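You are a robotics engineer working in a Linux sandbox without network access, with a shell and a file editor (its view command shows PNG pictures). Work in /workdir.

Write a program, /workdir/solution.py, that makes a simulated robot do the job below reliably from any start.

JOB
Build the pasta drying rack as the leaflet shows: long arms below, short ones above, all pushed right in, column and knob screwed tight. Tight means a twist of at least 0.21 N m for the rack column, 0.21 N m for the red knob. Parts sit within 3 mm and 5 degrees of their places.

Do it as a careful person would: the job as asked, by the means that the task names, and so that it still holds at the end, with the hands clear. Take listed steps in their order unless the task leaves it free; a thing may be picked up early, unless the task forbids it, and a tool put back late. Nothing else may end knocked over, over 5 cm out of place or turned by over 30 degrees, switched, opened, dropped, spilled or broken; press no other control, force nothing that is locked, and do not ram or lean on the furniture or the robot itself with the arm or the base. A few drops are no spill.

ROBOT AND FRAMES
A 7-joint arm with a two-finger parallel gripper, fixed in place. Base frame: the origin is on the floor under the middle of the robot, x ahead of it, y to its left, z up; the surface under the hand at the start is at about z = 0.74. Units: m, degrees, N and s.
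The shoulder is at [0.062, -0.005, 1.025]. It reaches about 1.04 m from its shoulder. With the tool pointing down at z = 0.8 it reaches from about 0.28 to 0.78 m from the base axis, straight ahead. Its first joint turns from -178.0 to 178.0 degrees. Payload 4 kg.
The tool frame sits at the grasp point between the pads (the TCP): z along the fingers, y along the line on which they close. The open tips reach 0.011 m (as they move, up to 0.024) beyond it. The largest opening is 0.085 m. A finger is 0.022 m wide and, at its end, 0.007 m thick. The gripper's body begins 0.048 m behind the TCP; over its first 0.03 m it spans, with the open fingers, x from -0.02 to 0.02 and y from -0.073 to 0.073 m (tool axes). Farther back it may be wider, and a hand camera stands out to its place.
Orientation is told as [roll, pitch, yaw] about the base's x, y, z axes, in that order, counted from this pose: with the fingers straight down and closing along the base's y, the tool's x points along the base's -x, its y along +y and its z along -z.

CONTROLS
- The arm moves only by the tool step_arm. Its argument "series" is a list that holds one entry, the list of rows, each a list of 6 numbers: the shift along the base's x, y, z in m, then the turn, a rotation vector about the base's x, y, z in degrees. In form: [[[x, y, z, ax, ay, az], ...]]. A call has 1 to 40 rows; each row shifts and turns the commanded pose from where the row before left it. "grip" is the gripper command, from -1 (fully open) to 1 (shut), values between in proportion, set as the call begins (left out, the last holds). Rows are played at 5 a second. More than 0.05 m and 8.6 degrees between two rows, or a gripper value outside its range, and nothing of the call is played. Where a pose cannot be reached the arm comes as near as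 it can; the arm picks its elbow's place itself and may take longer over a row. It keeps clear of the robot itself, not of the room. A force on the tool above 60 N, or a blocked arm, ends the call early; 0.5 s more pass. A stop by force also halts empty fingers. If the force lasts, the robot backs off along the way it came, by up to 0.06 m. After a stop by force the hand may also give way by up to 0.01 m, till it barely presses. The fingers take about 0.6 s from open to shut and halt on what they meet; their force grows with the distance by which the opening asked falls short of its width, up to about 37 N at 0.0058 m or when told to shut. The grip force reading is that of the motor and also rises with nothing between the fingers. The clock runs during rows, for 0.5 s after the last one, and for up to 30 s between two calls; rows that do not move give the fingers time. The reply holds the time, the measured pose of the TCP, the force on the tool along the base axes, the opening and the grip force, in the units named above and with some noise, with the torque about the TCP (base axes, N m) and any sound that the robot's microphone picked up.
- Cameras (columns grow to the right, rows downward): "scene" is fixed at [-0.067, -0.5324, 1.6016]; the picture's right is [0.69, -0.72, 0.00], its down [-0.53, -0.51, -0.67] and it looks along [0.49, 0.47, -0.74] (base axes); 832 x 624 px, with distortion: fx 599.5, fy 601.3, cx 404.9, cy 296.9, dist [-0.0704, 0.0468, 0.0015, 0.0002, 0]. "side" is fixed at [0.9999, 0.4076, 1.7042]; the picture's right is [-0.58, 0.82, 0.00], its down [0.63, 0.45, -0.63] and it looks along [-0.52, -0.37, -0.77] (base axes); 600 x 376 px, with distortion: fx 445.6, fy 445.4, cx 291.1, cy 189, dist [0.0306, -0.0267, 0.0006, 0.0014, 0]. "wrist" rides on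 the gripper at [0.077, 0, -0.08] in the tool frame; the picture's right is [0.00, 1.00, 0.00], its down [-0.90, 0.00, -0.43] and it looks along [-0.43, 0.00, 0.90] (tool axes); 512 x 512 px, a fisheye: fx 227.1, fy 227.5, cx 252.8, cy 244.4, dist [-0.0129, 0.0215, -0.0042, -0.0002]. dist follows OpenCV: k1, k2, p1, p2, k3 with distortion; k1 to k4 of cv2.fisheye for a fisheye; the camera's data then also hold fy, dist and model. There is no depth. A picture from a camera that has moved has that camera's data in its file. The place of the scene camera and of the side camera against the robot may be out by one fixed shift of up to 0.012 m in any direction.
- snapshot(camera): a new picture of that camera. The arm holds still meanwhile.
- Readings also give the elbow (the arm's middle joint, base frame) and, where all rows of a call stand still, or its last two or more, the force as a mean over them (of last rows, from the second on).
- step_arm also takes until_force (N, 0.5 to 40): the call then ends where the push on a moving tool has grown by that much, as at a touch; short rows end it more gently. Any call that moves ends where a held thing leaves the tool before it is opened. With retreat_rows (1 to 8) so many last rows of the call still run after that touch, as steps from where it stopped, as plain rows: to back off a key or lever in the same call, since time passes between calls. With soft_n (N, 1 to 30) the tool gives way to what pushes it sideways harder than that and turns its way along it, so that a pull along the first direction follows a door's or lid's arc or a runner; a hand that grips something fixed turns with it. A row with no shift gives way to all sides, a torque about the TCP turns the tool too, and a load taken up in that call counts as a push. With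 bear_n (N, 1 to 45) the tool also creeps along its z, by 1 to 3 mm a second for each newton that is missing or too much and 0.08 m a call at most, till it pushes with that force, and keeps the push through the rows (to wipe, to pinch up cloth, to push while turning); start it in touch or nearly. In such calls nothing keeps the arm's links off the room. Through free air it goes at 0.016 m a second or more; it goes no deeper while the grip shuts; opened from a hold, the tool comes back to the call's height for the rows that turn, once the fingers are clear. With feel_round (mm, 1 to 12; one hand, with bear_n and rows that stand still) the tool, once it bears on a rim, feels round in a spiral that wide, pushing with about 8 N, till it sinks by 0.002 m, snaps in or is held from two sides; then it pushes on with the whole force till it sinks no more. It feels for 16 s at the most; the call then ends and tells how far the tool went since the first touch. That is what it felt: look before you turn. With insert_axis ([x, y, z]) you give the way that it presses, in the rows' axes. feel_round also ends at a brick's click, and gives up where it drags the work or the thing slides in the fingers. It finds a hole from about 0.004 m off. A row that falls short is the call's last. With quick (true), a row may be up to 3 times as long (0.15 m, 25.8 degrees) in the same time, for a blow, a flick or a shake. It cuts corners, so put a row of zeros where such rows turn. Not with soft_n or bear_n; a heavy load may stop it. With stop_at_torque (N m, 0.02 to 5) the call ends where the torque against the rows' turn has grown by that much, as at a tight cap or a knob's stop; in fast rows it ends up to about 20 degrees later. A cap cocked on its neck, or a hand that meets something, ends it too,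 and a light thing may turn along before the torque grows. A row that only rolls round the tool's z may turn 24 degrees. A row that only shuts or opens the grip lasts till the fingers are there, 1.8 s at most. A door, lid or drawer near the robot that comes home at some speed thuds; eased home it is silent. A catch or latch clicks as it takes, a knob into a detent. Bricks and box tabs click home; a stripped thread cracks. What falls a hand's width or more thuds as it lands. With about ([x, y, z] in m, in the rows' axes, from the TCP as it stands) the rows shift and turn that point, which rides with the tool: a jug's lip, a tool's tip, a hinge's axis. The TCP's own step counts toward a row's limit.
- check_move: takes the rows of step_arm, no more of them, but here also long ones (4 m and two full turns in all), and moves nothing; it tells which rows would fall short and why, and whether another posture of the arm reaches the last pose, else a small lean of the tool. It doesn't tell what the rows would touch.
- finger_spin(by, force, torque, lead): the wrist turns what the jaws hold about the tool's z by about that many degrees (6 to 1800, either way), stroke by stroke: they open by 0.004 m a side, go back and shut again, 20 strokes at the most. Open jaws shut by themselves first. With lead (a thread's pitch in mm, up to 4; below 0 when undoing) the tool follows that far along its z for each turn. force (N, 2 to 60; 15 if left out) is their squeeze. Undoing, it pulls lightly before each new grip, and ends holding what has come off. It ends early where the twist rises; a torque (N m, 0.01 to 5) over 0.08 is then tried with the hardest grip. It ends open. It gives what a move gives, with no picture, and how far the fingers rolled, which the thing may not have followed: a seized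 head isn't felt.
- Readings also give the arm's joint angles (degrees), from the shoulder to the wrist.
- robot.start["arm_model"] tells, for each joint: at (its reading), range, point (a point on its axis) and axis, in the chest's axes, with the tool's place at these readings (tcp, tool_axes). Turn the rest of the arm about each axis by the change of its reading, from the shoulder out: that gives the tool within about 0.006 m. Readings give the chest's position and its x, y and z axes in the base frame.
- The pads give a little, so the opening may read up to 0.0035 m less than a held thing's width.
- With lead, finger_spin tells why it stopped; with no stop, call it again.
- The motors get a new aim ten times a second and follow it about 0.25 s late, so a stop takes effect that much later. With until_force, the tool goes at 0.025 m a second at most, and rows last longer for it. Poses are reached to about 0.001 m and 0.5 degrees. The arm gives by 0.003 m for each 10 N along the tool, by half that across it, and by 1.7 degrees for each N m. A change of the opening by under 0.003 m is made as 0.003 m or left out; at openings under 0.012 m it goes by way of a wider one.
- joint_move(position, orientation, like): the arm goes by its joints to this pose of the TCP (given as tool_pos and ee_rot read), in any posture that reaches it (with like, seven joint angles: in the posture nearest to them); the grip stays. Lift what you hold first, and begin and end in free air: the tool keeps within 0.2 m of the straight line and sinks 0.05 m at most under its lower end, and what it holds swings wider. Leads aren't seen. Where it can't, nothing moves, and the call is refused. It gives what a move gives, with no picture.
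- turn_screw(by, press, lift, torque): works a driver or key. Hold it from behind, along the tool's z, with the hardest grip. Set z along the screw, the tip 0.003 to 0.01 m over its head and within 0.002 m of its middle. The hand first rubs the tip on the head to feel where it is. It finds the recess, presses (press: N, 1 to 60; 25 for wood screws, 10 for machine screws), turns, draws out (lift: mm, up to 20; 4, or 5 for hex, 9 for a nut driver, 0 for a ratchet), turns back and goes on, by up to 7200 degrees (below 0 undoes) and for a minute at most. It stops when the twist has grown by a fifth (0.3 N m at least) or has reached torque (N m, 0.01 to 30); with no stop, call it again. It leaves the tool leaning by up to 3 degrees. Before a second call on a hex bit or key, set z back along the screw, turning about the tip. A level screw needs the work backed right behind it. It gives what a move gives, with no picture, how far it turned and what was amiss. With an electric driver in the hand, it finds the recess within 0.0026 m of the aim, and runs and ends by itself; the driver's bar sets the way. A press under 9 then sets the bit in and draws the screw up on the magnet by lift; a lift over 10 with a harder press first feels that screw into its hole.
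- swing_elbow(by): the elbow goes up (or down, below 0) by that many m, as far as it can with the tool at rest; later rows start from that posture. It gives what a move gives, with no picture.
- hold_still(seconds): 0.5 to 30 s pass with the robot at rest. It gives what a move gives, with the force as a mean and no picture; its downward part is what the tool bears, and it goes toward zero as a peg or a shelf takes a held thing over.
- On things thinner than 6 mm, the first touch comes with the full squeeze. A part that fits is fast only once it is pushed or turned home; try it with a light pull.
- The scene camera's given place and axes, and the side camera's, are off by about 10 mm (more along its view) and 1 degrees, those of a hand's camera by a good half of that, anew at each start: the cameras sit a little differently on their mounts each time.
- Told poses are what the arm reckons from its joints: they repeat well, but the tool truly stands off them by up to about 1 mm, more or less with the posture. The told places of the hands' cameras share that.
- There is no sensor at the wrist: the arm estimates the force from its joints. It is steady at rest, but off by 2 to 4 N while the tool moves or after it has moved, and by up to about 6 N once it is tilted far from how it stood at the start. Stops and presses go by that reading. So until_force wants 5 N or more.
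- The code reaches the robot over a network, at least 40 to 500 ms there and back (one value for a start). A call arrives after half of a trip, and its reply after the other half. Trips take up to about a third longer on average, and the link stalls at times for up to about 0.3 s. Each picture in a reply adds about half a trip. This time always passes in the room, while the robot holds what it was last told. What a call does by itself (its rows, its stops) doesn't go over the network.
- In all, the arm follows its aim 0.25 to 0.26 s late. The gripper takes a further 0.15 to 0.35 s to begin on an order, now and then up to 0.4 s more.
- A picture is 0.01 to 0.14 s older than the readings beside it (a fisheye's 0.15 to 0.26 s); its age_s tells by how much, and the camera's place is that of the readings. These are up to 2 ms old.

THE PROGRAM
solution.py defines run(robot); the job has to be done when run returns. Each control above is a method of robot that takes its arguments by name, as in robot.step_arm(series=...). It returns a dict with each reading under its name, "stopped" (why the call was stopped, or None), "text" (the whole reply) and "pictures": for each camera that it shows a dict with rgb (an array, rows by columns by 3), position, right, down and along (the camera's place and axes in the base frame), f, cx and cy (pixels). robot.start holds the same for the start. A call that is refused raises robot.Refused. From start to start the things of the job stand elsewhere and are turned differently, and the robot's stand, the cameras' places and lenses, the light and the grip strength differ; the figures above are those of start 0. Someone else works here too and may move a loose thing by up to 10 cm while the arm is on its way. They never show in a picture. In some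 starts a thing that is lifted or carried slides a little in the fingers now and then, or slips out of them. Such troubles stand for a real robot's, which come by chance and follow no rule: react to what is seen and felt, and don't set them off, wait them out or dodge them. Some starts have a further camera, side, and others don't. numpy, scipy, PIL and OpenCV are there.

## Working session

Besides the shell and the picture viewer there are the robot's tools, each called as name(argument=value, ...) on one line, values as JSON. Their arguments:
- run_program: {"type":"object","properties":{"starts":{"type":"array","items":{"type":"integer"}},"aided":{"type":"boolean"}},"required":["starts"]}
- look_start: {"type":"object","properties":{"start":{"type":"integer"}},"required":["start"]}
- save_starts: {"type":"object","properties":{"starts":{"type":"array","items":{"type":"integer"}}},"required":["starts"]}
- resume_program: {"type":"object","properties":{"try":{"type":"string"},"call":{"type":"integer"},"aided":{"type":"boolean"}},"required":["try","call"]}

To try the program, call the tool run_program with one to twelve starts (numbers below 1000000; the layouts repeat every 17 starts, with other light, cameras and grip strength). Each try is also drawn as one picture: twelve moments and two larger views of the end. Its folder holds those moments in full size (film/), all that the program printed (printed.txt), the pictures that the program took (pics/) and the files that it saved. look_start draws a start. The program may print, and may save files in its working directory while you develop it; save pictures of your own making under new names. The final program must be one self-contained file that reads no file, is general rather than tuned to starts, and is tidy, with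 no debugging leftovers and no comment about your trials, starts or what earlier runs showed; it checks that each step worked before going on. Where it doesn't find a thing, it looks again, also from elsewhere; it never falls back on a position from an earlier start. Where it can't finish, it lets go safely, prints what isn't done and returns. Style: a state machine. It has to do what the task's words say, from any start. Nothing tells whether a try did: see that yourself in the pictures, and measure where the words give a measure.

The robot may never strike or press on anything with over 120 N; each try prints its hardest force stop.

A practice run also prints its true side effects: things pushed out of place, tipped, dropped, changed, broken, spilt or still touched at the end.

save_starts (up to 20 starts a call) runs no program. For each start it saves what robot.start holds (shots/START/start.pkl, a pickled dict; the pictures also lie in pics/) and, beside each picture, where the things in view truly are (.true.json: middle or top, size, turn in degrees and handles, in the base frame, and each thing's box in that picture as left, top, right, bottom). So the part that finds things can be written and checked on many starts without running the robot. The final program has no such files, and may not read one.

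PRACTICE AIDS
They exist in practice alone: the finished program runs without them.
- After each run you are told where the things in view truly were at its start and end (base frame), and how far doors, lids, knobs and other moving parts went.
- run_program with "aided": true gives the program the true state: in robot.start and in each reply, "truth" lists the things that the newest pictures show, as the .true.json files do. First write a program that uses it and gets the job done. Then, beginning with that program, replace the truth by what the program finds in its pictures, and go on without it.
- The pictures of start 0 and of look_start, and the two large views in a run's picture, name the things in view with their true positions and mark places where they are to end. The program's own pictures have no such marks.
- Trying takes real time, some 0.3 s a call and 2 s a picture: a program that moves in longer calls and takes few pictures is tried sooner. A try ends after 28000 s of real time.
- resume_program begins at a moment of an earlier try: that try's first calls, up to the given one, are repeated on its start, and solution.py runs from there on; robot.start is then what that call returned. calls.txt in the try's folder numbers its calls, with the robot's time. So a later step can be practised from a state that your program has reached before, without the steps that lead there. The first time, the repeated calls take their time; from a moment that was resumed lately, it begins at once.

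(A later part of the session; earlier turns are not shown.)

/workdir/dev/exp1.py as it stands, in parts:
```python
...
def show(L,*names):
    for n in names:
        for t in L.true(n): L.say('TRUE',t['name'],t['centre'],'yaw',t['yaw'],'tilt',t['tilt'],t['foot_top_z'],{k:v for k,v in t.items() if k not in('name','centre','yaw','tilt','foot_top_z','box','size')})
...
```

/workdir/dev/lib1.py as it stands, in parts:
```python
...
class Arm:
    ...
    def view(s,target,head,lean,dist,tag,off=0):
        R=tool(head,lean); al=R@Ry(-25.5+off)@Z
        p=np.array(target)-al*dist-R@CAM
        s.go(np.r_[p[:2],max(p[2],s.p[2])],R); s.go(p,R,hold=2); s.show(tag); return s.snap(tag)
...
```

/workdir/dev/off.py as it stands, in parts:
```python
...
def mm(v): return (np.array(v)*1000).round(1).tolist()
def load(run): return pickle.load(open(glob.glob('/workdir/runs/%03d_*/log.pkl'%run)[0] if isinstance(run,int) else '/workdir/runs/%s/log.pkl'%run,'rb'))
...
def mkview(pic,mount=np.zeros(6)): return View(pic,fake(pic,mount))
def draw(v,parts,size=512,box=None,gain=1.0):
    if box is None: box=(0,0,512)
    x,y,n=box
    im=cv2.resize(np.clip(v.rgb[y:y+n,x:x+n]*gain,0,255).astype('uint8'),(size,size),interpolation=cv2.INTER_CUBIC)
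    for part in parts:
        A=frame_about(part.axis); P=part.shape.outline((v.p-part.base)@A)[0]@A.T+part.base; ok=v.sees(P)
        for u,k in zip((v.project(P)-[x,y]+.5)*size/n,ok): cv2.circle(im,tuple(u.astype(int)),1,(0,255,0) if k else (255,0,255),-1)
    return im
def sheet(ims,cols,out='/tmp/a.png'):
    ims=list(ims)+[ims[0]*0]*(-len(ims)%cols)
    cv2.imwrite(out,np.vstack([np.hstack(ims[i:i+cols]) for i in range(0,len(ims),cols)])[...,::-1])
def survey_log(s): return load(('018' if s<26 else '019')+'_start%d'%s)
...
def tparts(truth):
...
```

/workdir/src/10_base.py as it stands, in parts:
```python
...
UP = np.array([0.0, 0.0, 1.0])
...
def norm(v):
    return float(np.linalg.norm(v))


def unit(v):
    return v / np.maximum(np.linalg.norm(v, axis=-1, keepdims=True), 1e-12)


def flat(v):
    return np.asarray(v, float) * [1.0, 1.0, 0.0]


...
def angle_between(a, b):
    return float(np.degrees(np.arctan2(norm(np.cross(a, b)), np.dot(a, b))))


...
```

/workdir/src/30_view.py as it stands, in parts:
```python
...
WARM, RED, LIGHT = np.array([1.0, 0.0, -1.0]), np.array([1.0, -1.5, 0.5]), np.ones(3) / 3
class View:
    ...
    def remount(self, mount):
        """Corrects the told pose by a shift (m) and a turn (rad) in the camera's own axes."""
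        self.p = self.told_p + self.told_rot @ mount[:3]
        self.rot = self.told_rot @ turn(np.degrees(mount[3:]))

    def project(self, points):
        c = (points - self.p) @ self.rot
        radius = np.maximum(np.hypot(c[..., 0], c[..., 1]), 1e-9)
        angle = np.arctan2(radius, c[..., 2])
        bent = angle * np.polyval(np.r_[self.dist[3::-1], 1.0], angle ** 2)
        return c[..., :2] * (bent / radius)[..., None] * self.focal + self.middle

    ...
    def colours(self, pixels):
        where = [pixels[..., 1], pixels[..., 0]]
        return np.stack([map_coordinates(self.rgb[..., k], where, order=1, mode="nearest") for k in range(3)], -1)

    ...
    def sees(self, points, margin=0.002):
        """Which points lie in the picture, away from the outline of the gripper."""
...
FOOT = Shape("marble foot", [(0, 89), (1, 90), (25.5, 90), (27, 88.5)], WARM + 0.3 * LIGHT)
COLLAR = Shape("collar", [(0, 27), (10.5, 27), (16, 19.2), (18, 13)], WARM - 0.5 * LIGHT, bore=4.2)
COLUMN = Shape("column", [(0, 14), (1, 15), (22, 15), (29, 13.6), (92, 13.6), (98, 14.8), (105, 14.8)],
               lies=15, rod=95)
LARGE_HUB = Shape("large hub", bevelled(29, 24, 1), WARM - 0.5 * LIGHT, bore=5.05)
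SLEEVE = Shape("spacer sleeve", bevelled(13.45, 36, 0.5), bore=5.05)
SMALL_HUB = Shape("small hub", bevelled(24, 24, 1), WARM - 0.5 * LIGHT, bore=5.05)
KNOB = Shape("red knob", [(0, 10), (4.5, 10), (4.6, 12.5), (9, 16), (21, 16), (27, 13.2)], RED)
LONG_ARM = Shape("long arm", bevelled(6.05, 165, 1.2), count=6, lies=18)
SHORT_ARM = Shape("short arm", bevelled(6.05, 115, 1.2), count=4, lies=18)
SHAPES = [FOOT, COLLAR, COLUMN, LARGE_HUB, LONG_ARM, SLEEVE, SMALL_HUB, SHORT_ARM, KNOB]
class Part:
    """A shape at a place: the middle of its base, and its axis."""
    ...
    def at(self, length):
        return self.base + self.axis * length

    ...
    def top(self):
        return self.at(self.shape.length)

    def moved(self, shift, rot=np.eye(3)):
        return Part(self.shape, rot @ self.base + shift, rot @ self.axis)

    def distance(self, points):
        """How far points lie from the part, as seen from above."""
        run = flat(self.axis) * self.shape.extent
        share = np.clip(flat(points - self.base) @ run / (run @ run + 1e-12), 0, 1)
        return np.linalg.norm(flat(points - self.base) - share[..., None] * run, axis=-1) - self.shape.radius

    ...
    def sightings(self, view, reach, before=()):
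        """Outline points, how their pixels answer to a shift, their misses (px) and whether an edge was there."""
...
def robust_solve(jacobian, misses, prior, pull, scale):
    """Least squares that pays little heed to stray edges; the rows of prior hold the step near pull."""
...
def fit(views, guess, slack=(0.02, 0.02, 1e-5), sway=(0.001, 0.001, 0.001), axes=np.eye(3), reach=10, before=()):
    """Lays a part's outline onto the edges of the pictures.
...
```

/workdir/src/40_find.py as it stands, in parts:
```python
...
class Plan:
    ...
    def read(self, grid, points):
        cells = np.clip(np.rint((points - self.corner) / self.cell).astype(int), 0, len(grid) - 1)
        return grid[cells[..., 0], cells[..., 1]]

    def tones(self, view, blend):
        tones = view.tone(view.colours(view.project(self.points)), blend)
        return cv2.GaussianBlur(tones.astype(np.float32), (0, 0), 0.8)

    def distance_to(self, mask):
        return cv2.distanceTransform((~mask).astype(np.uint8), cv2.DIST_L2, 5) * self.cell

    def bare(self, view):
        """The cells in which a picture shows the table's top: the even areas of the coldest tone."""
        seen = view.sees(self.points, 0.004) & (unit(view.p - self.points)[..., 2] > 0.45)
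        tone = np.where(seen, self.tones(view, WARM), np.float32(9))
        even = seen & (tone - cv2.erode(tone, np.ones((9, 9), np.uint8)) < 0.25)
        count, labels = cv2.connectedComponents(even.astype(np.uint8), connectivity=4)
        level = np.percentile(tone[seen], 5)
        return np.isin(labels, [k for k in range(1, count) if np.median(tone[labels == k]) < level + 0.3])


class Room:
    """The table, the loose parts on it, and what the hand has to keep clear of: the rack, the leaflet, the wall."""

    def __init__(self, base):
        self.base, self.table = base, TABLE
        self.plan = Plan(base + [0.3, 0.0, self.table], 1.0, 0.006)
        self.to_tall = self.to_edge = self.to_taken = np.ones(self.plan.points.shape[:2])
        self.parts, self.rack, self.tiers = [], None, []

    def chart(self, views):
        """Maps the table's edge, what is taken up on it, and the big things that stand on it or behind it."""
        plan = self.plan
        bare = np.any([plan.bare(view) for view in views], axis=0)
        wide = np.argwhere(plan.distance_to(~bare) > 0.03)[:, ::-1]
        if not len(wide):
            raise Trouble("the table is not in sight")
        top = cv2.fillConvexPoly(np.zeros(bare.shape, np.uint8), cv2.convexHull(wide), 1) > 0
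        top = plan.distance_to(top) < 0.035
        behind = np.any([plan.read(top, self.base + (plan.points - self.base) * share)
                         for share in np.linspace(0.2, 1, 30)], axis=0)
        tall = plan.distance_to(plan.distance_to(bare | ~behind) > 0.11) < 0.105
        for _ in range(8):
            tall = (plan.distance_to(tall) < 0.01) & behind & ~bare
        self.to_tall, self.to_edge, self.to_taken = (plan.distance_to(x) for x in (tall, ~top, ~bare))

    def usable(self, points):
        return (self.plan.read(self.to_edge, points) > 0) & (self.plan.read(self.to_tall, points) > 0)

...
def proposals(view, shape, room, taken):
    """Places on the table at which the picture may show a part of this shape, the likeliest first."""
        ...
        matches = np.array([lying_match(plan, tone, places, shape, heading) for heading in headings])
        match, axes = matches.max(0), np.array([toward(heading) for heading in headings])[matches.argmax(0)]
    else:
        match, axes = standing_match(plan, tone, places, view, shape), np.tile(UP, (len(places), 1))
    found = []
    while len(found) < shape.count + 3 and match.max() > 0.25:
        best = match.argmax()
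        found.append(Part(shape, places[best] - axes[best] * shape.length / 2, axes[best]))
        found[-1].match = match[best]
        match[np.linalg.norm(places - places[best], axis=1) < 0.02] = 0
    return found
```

View /tmp/a.png

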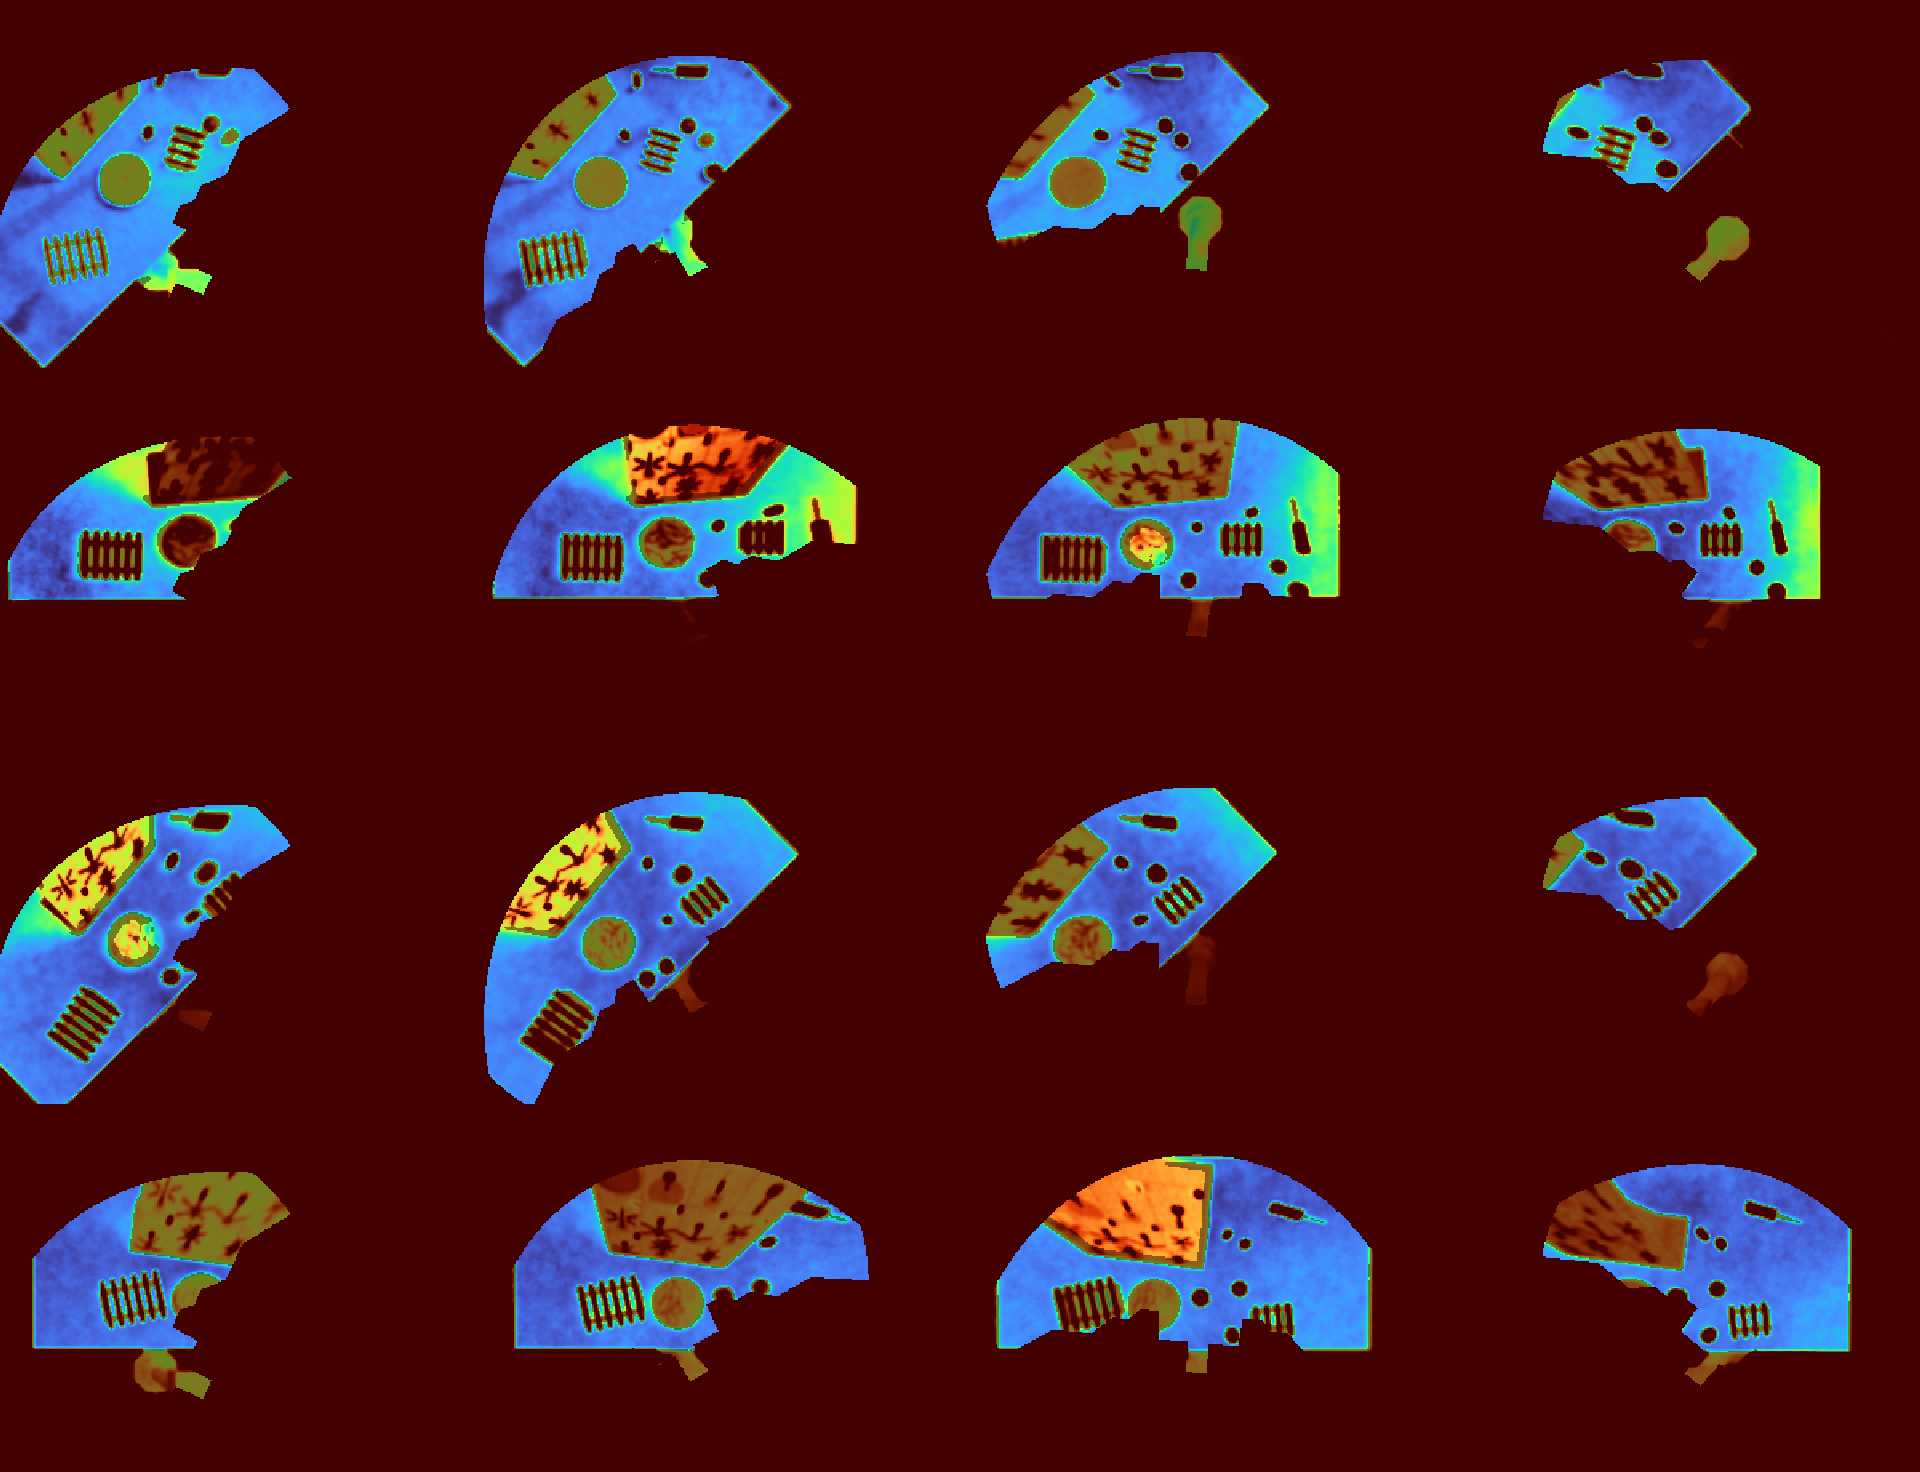

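```bash
cd /workdir && python3 - <<'E'
s=open('src/40_find.py').read()
a=s.index('    def bare(self, view):'); b=s.index('class Room:')
s=s[:a]+'''    def bare(self, view):
        """The cells that a picture shows, and those that are the table's top: wide even areas of the coldest tone."""
        seen = view.sees(self.points, 0.004) & (unit(view.p - self.points)[..., 2] > 0.42)
        tone = np.where(seen, self.tones(view, WARM), np.float32(9))
        even = seen & (tone - cv2.erode(tone, np.ones((9, 9), np.uint8)) < 0.2)
        count, labels = cv2.connectedComponents((self.distance_to(~even) > 0.02).astype(np.uint8))
        level = np.percentile(tone[seen], 5)
        cold = np.isin(labels, [k for k in range(1, count) if np.median(tone[labels == k]) < level + 0.3])
        return seen, even & ((self.distance_to(cold) < 0.025) | (tone < level + 0.2))


'''+s[b:]
s=s.replace('''        bare = np.any([plan.bare(view) for view in views], axis=0)
        wide = np.argwhere(plan.distance_to(~bare) > 0.03)[:, ::-1]
''','''        looks, votes = np.sum([plan.bare(view) for view in views], axis=0)
        bare, wide = votes > 0, np.argwhere(plan.distance_to(2 * votes <= looks) > 0.03)[:, ::-1]
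''')
s=s.replace('''        for _ in range(8):
            tall =''','''        for _ in range(14):
            tall =''')
open('src/40_find.py','w').write(s)
E
cat > /tmp/t.py <<'E'
exec(open('/workdir/dev/off.py').read())
import time
ims=[]
for s in range(17,34):
    L=survey_log(s); T=tparts(sum([L[k]['truth'] for k in range(5)],[]))
    V=[mkview(L[k]) for k in range(1,5)]; room=Room(np.array([0.062,0,0])); t0=time.time(); room.chart(V)
    im=np.zeros(room.to_tall.shape+(3,),'uint8'); im[room.to_edge>0]=(90,90,90); im[room.to_taken>0]=(100,150,220); im[room.to_tall==0]+=np.uint8([120,0,0])
    for t in T: 
        c=((t.centre-room.plan.corner)/room.plan.cell).round().astype(int); cv2.circle(im,(c[1],c[0]),1,(255,255,0),-1)
    ims.append(im[::-1,::-1][:250].copy())
print(time.time()-t0)
sheet(ims,6)
E
python3 /tmp/t.py
```

```text
0.9620108604431152
```

View /tmp/a.png

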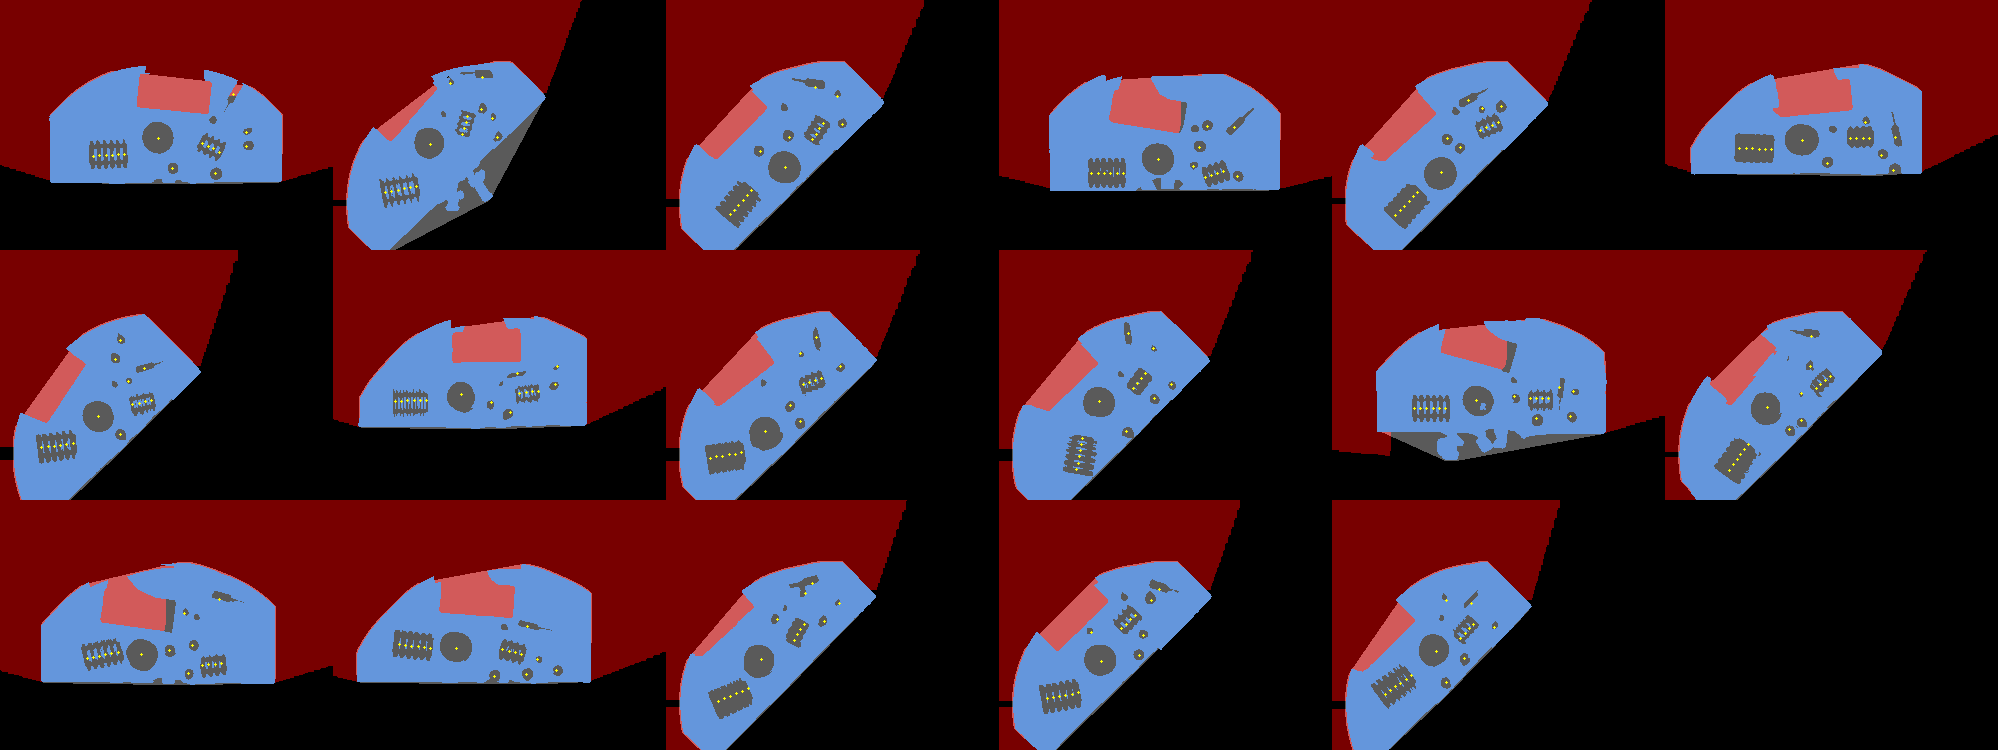

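```bash
cd /workdir && python3 - <<'E'
s=open('src/40_find.py').read()
a=s.index('        tall = plan.distance_to(plan.distance_to(bare'); b=s.index('        self.to_tall, self.to_edge, self.to_taken =')
s=s[:a]+'''        depth = plan.distance_to(bare | ~behind)
        labels = cv2.connectedComponents((depth > 0.04).astype(np.uint8))[1]
        tall = (plan.distance_to(np.isin(labels, labels[depth > 0.125])) < 0.055) & ~bare
'''+s[b:]
s=s.replace("        found[-1].match = match[best]\n","        found[-1].match = match[best]\n")
s+='''

def lay_on(view, guess, reach, height=1e-5):
    """Fits a part that stands or lies on a level top."""
    return fit([view], guess, (0.02, 0.02, height), (0.001, 0.001, 5 if guess.shape.lies else 0.001), reach=reach)


def rod_first(view, column):
    """The column turned so that its axis points to the end at which the picture shows the rod."""
    def rod_tone(part):
        spine = np.array([part.at(s) for s in np.linspace(0.115, 0.18, 14)])
        aside = np.cross(UP, part.axis)
        tones = [view.tone(view.colours(view.project(spine + aside * d)), WARM - 0.3 * LIGHT)
                 for d in (-0.002, 0.0, 0.002, -0.012, 0.012)]
        return np.median(np.max(tones[:3], 0) - np.max(tones[3:], 0))
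    return max(column, Part(COLUMN, column.top, -column.axis), key=rod_tone)


def find_parts(views, room, shapes, taken=()):
    """The loose parts of these shapes that the pictures show."""
    found = []
    for kinds in ([FOOT], [LONG_ARM], [SHORT_ARM], [COLUMN], [KNOB], [COLLAR, LARGE_HUB, SMALL_HUB], [SLEEVE]):
        ranked = []
        for shape in [shape for shape in kinds if shape in shapes]:
            for view in views:
                for guess in proposals(view, shape, room, [*taken, *found]):
                    part = lay_on(view, rod_first(view, guess) if shape is COLUMN else guess, 6, height=0.003)
                    slant = norm(flat(part.centre - view.p)) / (view.p[2] - room.table)
                    part.match = guess.match; part.slant = slant
                    ranked.append((part.support * min(1.0, guess.match / 0.6) - 0.1 * slant, part))
        for worth, part in sorted(ranked, key=lambda entry: -entry[0]):
            part.worth = worth
            if (worth > 0.3 and sum(other.shape is part.shape for other in found) < part.shape.count
                    and all(other.distance(part.centre) > 0.006 for other in found)):
                found.append(part)
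    return found
'''
open('src/40_find.py','w').write(s)
E
cat > /tmp/t.py <<'E'
exec(open('/workdir/dev/off.py').read())
import time,multiprocessing as mp
def one(s):
    cv2.setNumThreads(1)
    L=survey_log(s); T=tparts(sum([L[k]['truth'] for k in range(5)],[]))
    V=[mkview(L[k]) for k in range(1,5)]; room=Room(np.array([0.062,0,0])); t0=time.time(); room.chart(V)
    F=find_parts(V,room,SHAPES); out='%d %.0fs '%(s,time.time()-t0)
    for sh in SHAPES:
        f=[p for p in F if p.shape is sh]; t=[p for p in T if p.shape is sh]
        if len(f)!=sh.count: out+=' **%s %d** '%(sh.name,len(f))
        if not f: continue
        d=max(min(norm(flat(a.centre-b.centre)) for b in t) for a in f) if t else 0
        w=min(f,key=lambda p:p.worth)
        out+='%s %s%.0f w%.2f m%.1f| '%(sh.name[:7],'**' if d>.02 else '',d*1e3,w.worth,w.match)
        if sh is COLUMN and f[0].axis@t[0].axis<0.99: out+='**FLIP**'
    return out
with mp.Pool(2) as P:
    for o in P.imap(one,range(17,34)): print(o,flush=True)
E
OMP_NUM_THREADS=1 python3 /tmp/t.py
```

```text
17 19s marble  7 w0.84 m0.6| collar 8 w0.91 m1.2| column 5 w0.79 m0.7| **FLIP**large h 8 w0.95 m1.1| long ar 8 w0.74 m1.0| spacer  6 w0.83 m1.1| small h 6 w0.95 m0.9| short a 7 w0.75 m1.0| red kno 0 w0.92 m1.2| 
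18 28s marble  4 w0.86 m0.6| collar 4 w0.94 m1.1| column 6 w0.61 m0.7| **FLIP**large h 3 w0.96 m1.1| long ar 4 w0.63 m0.5| spacer  6 w0.80 m1.0| small h 3 w0.96 m1.1| short a 6 w0.54 m0.9| red kno 0 w0.86 m1.2| 
19 16s marble  8 w0.87 m0.9| collar 9 w0.93 m1.1| column 13 w0.71 m0.7| **FLIP**large h 9 w0.97 m1.0| long ar 9 w0.63 m0.7| spacer  9 w0.85 m1.1| small h 8 w0.94 m1.0| short a 11 w0.69 m0.8| red kno 0 w0.92 m1.2| 
20 19s marble  4 w0.42 m0.5| collar 6 w0.93 m1.1| column 5 w0.78 m1.1| **FLIP**large h 10 w0.93 m1.0| long ar 12 w0.71 m0.7| spacer  12 w0.81 m1.1| small h 9 w0.93 m1.1| short a 10 w0.66 m0.9| red kno 0 w0.89 m1.2| 
21 17s marble  4 w0.80 m0.7| collar 3 w0.96 m1.1| column 7 w0.62 m0.8| large h 3 w0.95 m0.9| long ar 8 w0.54 m0.5| spacer  5 w0.87 m1.1| small h 2 w0.96 m1.0| short a 3 w0.65 m0.9| red kno 0 w0.89 m1.2| 
22 26s marble  9 w0.93 m0.7| collar 11 w0.91 m1.1| column 7 w0.82 m0.8| **FLIP**large h 9 w0.60 m0.4| long ar 10 w0.55 m0.6| spacer  6 w0.84 m1.1| small h 8 w0.97 m0.8| short a 11 w0.64 m0.8| red kno 0 w0.94 m1.1| 
23 18s marble  3 w0.93 m1.0| collar 3 w0.94 m1.1| column 3 w0.74 m1.0| **FLIP**large h 2 w0.94 m1.1| long ar 3 w0.71 m0.9| spacer  1 w0.89 m1.2| small h 3 w0.91 m1.0| short a 3 w0.73 m0.9| red kno 0 w0.97 m1.2| 
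24 19s marble  14 w0.72 m0.5| collar 15 w0.95 m1.0| column 14 w0.83 m0.9| **FLIP**large h 14 w0.91 m1.0| long ar 15 w0.41 m0.4| spacer  15 w0.87 m1.2| small h 13 w0.91 m0.9| short a 17 w0.59 m0.5| red kno 0 w0.95 m1.1| 
25 19s marble  9 w0.90 m0.8| collar 7 w0.92 m1.1| column 10 w0.76 m0.7| **FLIP**large h 7 w0.94 m1.0| long ar 8 w0.40 m0.4| spacer  13 w0.88 m1.1| small h 9 w0.96 m1.0| short a 6 w0.61 m0.6| red kno 0 w0.85 m1.2| 
26 18s marble  8 w0.92 m0.6| collar 6 w0.92 m1.1| column 12 w0.76 m0.7| **FLIP**large h 7 w0.93 m1.0| long ar 9 w0.63 m1.0| spacer  6 w0.85 m1.0| small h 6 w0.94 m0.8| short a 7 w0.49 m0.9| red kno 0 w0.89 m1.2| 
27 22s marble  11 w0.84 m0.7| collar 8 w0.93 m1.1| column 8 w0.80 m0.7| large h 9 w0.93 m1.1| long ar 19 w0.71 m1.0| spacer  8 w0.80 m0.9| small h 9 w0.94 m1.1| short a 13 w0.50 m0.8| red kno 0 w0.91 m1.2| 
28 17s marble  6 w0.77 m0.6| collar 8 w0.88 m1.0| column 7 w0.49 m0.5| large h 6 w0.90 m0.9| long ar 14 w0.60 m0.7| spacer  12 w0.90 m1.1| small h 10 w0.92 m0.7| short a **24 w0.75 m0.7| red kno 0 w0.93 m1.1| 
29 19s marble  10 w0.90 m0.6| collar 10 w0.94 m1.1| column 9 w0.78 m0.7| large h 9 w0.94 m1.0| long ar 13 w0.71 m1.0| spacer  6 w0.90 m1.1| small h 6 w0.93 m1.0| short a 9 w0.74 m0.8| red kno 0 w0.93 m1.2| 
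30 18s marble  9 w0.92 m0.6| collar 9 w0.91 m1.2| column 9 w0.82 m1.0| **FLIP**large h 9 w0.93 m1.0| long ar 12 w0.67 m0.8| spacer  8 w0.89 m1.1| small h 9 w0.96 m0.7| short a 9 w0.77 m0.7| red kno 0 w0.98 m1.1| 
31 19s marble  7 w0.88 m0.8| collar 10 w0.92 m0.9|  **column 0** large h 10 w0.94 m0.8| long ar 13 w0.58 m0.5| spacer  10 w0.89 m0.8| small h 13 w0.77 m0.5| short a 15 w0.65 m0.6| red kno 0 w0.88 m1.2| 
32 15s marble  8 w0.87 m0.7| collar 9 w0.94 m1.1| column 15 w0.54 m0.7| **FLIP**large h 10 w0.92 m1.0| long ar 10 w0.72 m0.9| spacer  10 w0.89 m1.1| small h 11 w0.95 m1.0| short a 11 w0.78 m0.8| red kno 0 w0.90 m1.2| 
33 16s marble  13 w0.93 m0.8| collar 9 w0.91 m1.0| column 17 w0.62 m0.7| large h 11 w0.93 m1.0| long ar 19 w0.68 m0.8| spacer  17 w0.88 m1.1| small h 13 w0.91 m1.0| short a 19 w0.57 m0.5| red kno 0 w0.87 m1.2| 
```

```bash
cd /workdir && python3 - <<'E'
s=open('src/40_find.py').read()
s=s.replace("part = lay_on(view, rod_first(view, guess) if shape is COLUMN else guess, 6, height=0.003)","""part = lay_on(view, guess, 6, height=0.003)
                    if shape is COLUMN:
                        part = lay_on(view, rod_first(view, part), 4, height=0.003)""")
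s+='''

def fit_mount(views, parts, mount, reach):
    """Finds how the camera truly sits on the hand, and the table's height, from several views of standing parts."""
    parts, rise = list(parts), 0.0
    prior = np.diag(1 / np.r_[[0.006] * 3, [0.012] * 3, 0.002, [0.03] * 2 * len(parts)])
    for span in [r for r in (16, 16, 10, 6, 6, 4, 3, 2, 2) if r <= reach]:
        rows, misses = [], []
        for view in views:
            view.remount(mount)
            for k, part in enumerate(parts):
                if angle_between(view.p - part.centre, UP) > 55:
                    continue
                points, slopes, miss, seen = part.sightings(view, span)
                own = np.kron(np.eye(len(parts))[k], slopes[:, :2])
                row = np.hstack([-slopes @ view.rot, -np.cross(points - view.p, slopes) @ view.rot, slopes[:, 2:], own])
                rows.append(row[seen])
                misses.append(miss[seen])
        step = robust_solve(np.vstack(rows), np.concatenate(misses), prior,
                            np.r_[-mount, -rise, np.zeros(2 * len(parts))], max(0.6, span / 3))
        mount, rise = mount + step[:6], rise + step[6]
        parts = [part.moved(np.r_[shift, step[6]]) for part, shift in zip(parts, step[7:].reshape(-1, 2))]
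    return mount, parts
'''
open('src/40_find.py','w').write(s)
E
cat > /tmp/t.py <<'E'
exec(open('/workdir/dev/off.py').read())
import time,multiprocessing as mp
def one(s):
    cv2.setNumThreads(1)
    L=survey_log(s); T=tparts(sum([L[k]['truth'] for k in range(5)],[]))
    V=[mkview(L[k]) for k in range(1,10)]; room=Room(np.array([0.062,0,0])); t0=time.time(); room.chart(V[:4])
    F=find_parts(V[:4],room,SHAPES); out='%d '%s
    c=[p for p in F if p.shape is COLUMN]; t=[p for p in T if p.shape is COLUMN][0]
    if not c or c[0].axis@t.axis<.99: out+='**COLUMN** '
    P=[p.moved(UP*(0.74-p.base[2])) for p in F if not p.shape.lies]
    m0,P=fit_mount(V[:4],P,np.zeros(6),6); m,P=fit_mount(V,P,m0,16)
    out+='far %s %s all %s %s z %.1f\n   '%(mm(m0[:3]),np.degrees(m0[3:]).round(2),mm(m[:3]),np.degrees(m[3:]).round(2),P[0].base[2]*1e3)
    for p in P:
        t=[t for t in T if t.shape is p.shape]
        if t: out+='%s %s '%(p.shape.name[:7],mm(p.base-t[0].base)[:2])
    out+='\n   '
    for k in range(4,9):
        v=V[k]; v.remount(m); T=[t for t in tparts(L[k+1]['truth']) if t.shape in(COLLAR,LARGE_HUB,SMALL_HUB)]
        t=min(T,key=lambda t:norm(t.centre-v.p)); q=lay_on(v,t.moved(UP*(P[0].base[2]-.74)),6); out+='%s s%.2f '%(mm(q.base-t.base)[:2],q.support)
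    pickle.dump((m,P[0].base[2]),open('/tmp/mount%d.pkl'%s,'wb'))
    return out
with mp.Pool(2) as P:
    for o in P.imap(one,range(17,34)): print(o,flush=True)
E
OMP_NUM_THREADS=1 python3 /tmp/t.py
```

```text
17 far [0.9, 1.4, -6.5] [-0.25 -0.27 -0.2 ] all [2.0, 3.8, -1.3] [-0.37 -0.32 -0.07] z 738.6
   marble  [0.3, 0.1] small h [0.8, -0.4] large h [1.0, 0.6] collar [0.5, 0.6] spacer  [1.4, -0.2] 
   [0.9, 0.6] s0.97 [0.6, 0.2] s0.91 [0.7, 0.2] s0.87 [0.0, 0.4] s0.98 [0.4, 1.1] s0.93 
18 far [3.9, -2.2, -0.9] [ 0.19 -0.11 -0.43] all [0.6, 1.4, 3.1] [ 0.02  0.01 -0.68] z 741.3
   marble  [-0.6, 0.7] large h [-0.3, 0.8] small h [-0.2, 0.8] collar [-0.8, 0.9] spacer  [-1.8, 0.0] 
   [-0.6, 0.9] s0.77 [-0.3, 0.7] s0.69 [-0.4, 0.8] s0.85 [-0.5, 0.9] s0.81 [-0.5, 0.7] s0.91 
19 far [1.1, 3.4, 0.5] [ 0.08  0.03 -0.11] all [1.3, 4.5, 5.1] [-0.14  0.06  0.01] z 738.7
   marble  [0.7, 0.0] large h [1.3, 0.7] small h [0.9, 0.6] collar [0.8, 1.6] spacer  [1.2, -0.2] 
   [1.1, 0.4] s0.83 [1.8, 0.6] s0.88 [1.0, 1.0] s0.93 [0.9, 0.8] s0.97 [0.7, 0.7] s0.94 
20 far [1.1, 3.5, -9.9] [-0.56 -0.5  -0.3 ] all [4.4, 4.4, -7.6] [-0.55 -0.61  0.04] z 737.9
   marble  [-0.0, 0.3] collar [1.6, -0.5] small h [0.7, -0.1] large h [1.2, -0.1] spacer  [1.3, -1.0] 
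   [0.7, -0.1] s0.95 [1.6, -1.1] s0.85 [0.5, -1.3] s0.85 [-1.2, -0.7] s0.82 [-0.4, 1.0] s0.88 
21 far [-0.2, -3.4, -8.4] [ 0.13 -0.16  0.05] all [3.1, -2.3, -6.3] [-0.26 -0.22  0.47] z 741.4
   marble  [0.3, -0.2] small h [0.6, -1.2] collar [0.8, -1.3] large h [0.4, -1.6] spacer  [-0.3, -0.8] 
   [0.4, -1.3] s0.97 [0.9, -1.2] s0.98 [0.6, -1.3] s0.96 [-0.0, -0.8] s0.98 [0.4, -1.0] s0.98 
22 far [-2.3, 2.3, -7.1] [-0.3  -0.43  0.13] all [-1.5, 3.8, -2.8] [-0.5  -0.35  0.48] z 739.4
   marble  [0.6, -0.4] small h [1.3, 0.6] collar [1.5, 0.7] large h [0.7, 0.4] spacer  [1.1, -0.1] 
   [1.6, 0.5] s0.95 [1.4, 0.6] s0.97 [1.3, 0.7] s0.94 [1.3, 0.7] s0.96 [1.1, 0.7] s0.96 
23 far [0.3, -2.0, -2.5] [ 0.22 -0.14 -0.1 ] all [-3.0, 0.5, 0.2] [ 0.08 -0.04 -0.44] z 740.8
   marble  [-1.0, 1.2] large h [-0.8, 0.4] collar [-0.9, 2.3] small h [-0.6, 2.7] spacer  [-0.9, 2.5] 
   [-0.9, 0.6] s0.97 [-0.6, 0.3] s0.92 [-0.7, 0.5] s0.95 [-0.9, 0.3] s0.93 [-0.7, 0.3] s0.93 
24 far [1.8, -14.2, -10.2] [-0.05  0.65 -0.05] all [3.3, -12.2, -7.0] [-0.21  0.66  0.19] z 740.7
   marble  [0.8, 0.2] collar [0.0, 0.2] small h [1.5, 0.9] large h [1.2, 0.6] spacer  [-0.1, 0.3] 
   [-0.1, 0.2] s0.98 [-0.0, 0.1] s0.98 [0.1, 0.4] s0.97 [0.1, 0.2] s0.91 [-0.2, 0.4] s0.98 
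25 far [5.9, -7.1, -11.5] [ 0.22  0.14 -0.65] all [3.7, -5.3, -8.3] [ 0.07  0.26 -0.77] z 739.4
   marble  [0.5, 0.2] small h [0.8, 0.3] large h [0.5, -0.3] collar [0.5, -0.4] spacer  [0.8, 0.4] 
   [0.7, -0.6] s0.97 [0.4, -0.3] s0.95 [0.7, -0.5] s0.94 [0.6, -0.3] s0.97 [0.3, -0.3] s0.98 
26 far [-1.4, -4.5, -7.5] [ 0.67 -0.14  0.08] all [1.3, -1.1, -4.1] [ 0.49 -0.2   0.45] z 741.6
   marble  [-0.1, -1.7] small h [-0.7, -0.4] large h [0.1, -1.2] collar [-1.2, -1.2] spacer  [-1.2, -2.2] 
   [-1.5, -0.3] s0.80 [-0.3, -0.3] s0.86 [-0.8, -0.4] s0.83 [0.2, -0.4] s0.85 [-0.8, -0.4] s0.86 
27 far [-3.1, -1.1, -10.2] [ 0.4  -0.71  0.17] all [-5.0, 1.1, -7.9] [ 0.34 -0.6   0.11] z 740.2
   marble  [-0.7, -0.5] small h [0.4, -0.0] large h [0.4, -0.3] collar [0.2, -0.8] spacer  [-0.1, -1.0] 
   [0.2, -0.8] s0.99 [0.2, -0.9] s0.98 [0.2, -0.8] s0.98 [0.3, -0.8] s0.96 [-0.0, -0.4] s0.98 
28 far [3.1, -6.0, 4.3] [ 0.28  0.47 -0.27] all [0.7, -3.5, 8.2] [ 0.13  0.55 -0.51] z 741.2
   marble  [-0.0, -0.4] small h [-0.4, 0.3] large h [-0.3, -0.0] collar [-0.3, -0.3] spacer  [0.1, 0.4] 
   [-0.5, -0.1] s0.97 [0.3, -0.3] s0.96 [-0.5, 0.1] s0.94 [-0.4, 1.0] s0.95 [-0.4, 0.5] s0.96 
29 far [-3.7, -3.8, 0.4] [-0.4  -0.09  0.42] all [-7.4, -0.9, 6.3] [-0.59  0.04  0.05] z 739.9
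   marble  [0.2, -0.1] collar [1.0, 0.6] large h [1.4, 0.2] small h [1.2, 0.9] spacer  [0.9, 0.4] 
   [1.0, 0.5] s0.98 [1.0, 0.5] s0.98 [1.0, 0.6] s0.99 [1.1, 0.7] s0.97 [0.3, 0.9] s0.98 
30 far [-3.4, 1.5, -2.3] [-0.32 -0.17  0.37] all [-5.4, 1.8, 1.1] [-0.7  -0.03  0.25] z 740.8
   marble  [-0.2, 1.8] small h [1.1, 1.1] large h [1.1, 1.0] collar [0.1, 1.7] spacer  [1.6, 0.9] 
   [0.9, 1.3] s0.95 [1.0, 0.8] s0.86 [1.1, 1.0] s0.94 [1.1, 1.1] s0.94 [0.9, 1.2] s0.92 
31 **COLUMN** far [1.2, -5.0, 0.1] [-0.1   0.37 -0.03] all [5.1, -1.5, 4.2] [-0.2   0.27  0.45] z 741.1
   marble  [-0.7, -0.4] large h [-1.1, 1.2] collar [-1.5, 0.6] small h [-1.9, 0.2] spacer  [-0.9, 0.6] 
   [-1.5, 0.9] s0.97 [-1.1, 1.4] s0.93 [-1.0, 1.0] s0.97 [-1.1, 1.2] s0.94 [-1.4, 1.4] s0.95 
32 **COLUMN** far [-2.4, 3.4, -1.7] [-0.23  0.15  0.36] all [-3.5, 5.8, 3.1] [-0.4   0.22  0.37] z 739.8
   marble  [-0.4, 0.1] small h [0.3, 0.1] collar [-0.7, 0.0] large h [-0.1, -0.7] spacer  [-0.1, 0.1] 
   [0.4, -0.1] s0.98 [0.2, 0.2] s0.92 [0.2, -0.0] s0.96 [0.4, 0.1] s0.97 [0.2, -0.0] s0.97 
33 far [6.0, 0.7, 6.0] [-0.22 -0.   -0.72] all [6.7, 3.0, 11.4] [-0.34  0.04 -0.47] z 739.8
   marble  [-0.0, 0.9] large h [0.1, 1.0] collar [-0.4, 0.5] small h [0.2, 1.4] spacer  [-0.0, 2.1] 
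   [0.4, 1.2] s0.88 [0.4, 1.3] s0.85 [0.0, 1.5] s0.94 [-0.1, 1.5] s0.90 [0.2, 1.2] s0.92 
```

```bash
cd /workdir && cat > /tmp/t.py <<'E'
exec(open('/workdir/dev/off.py').read())
ims=[]
for s in (31,32):
    L=survey_log(s); T=tparts(sum([L[k]['truth'] for k in range(5)],[])); t=[p for p in T if p.shape is COLUMN][0]
    m=pickle.load(open('/tmp/mount%d.pkl'%s,'rb'))[0]
    V=[mkview(L[k],m) for k in range(1,5)]; room=Room(np.array([0.062,0,0])); room.chart(V)
    F=find_parts(V,room,[FOOT,LONG_ARM,SHORT_ARM])
    print('usable',room.usable(t.centre),room.plan.read(room.to_tall,t.centre))
    for v in V[1:3]:
        P=proposals(v,COLUMN,room,F); Q=[lay_on(v,p,6,.003) for p in P]
        print([(round(norm(flat(p.centre-t.centre))*1e3),round(float(p.match),2),round(q.support,2),round(float(rod_first(v,q).axis@t.axis),3)) for p,q in zip(P,Q)], norm(flat(t.centre-v.p))/(v.p[2]-.74))
        u=v.project(t.at(.1)).astype(int)
        ims.append(draw(v,Q[:2],480,(max(0,u[0]-60),max(0,u[1]-60),120)))
sheet(ims,4)
E
python3 /tmp/t.py
```

```text
usable True 0.11036279
[(298, 0.28, 0.16, 0.479), (211, 0.27, 0.36, 0.868), (290, 0.26, 0.08, -0.577), (62, 0.26, 0.27, 0.973)] 0.8986807816110802
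[(58, 0.38, 0.27, 0.972), (372, 0.34, 0.47, 0.723), (206, 0.32, 0.2, 0.877), (223, 0.31, 0.29, 0.902)] 0.7962533146159736
usable True 0.15354419
[(1, 0.55, 0.59, 0.999), (58, 0.3, 0.28, 0.944), (391, 0.28, 0.11, -0.702), (429, 0.28, 0.2, 0.994)] 0.9331598956090902
[(5, 0.81, 0.64, 0.999), (53, 0.32, 0.28, -0.98), (225, 0.31, 0.28, 0.954), (206, 0.3, 0.2, -0.968)] 0.6343273949302457
```

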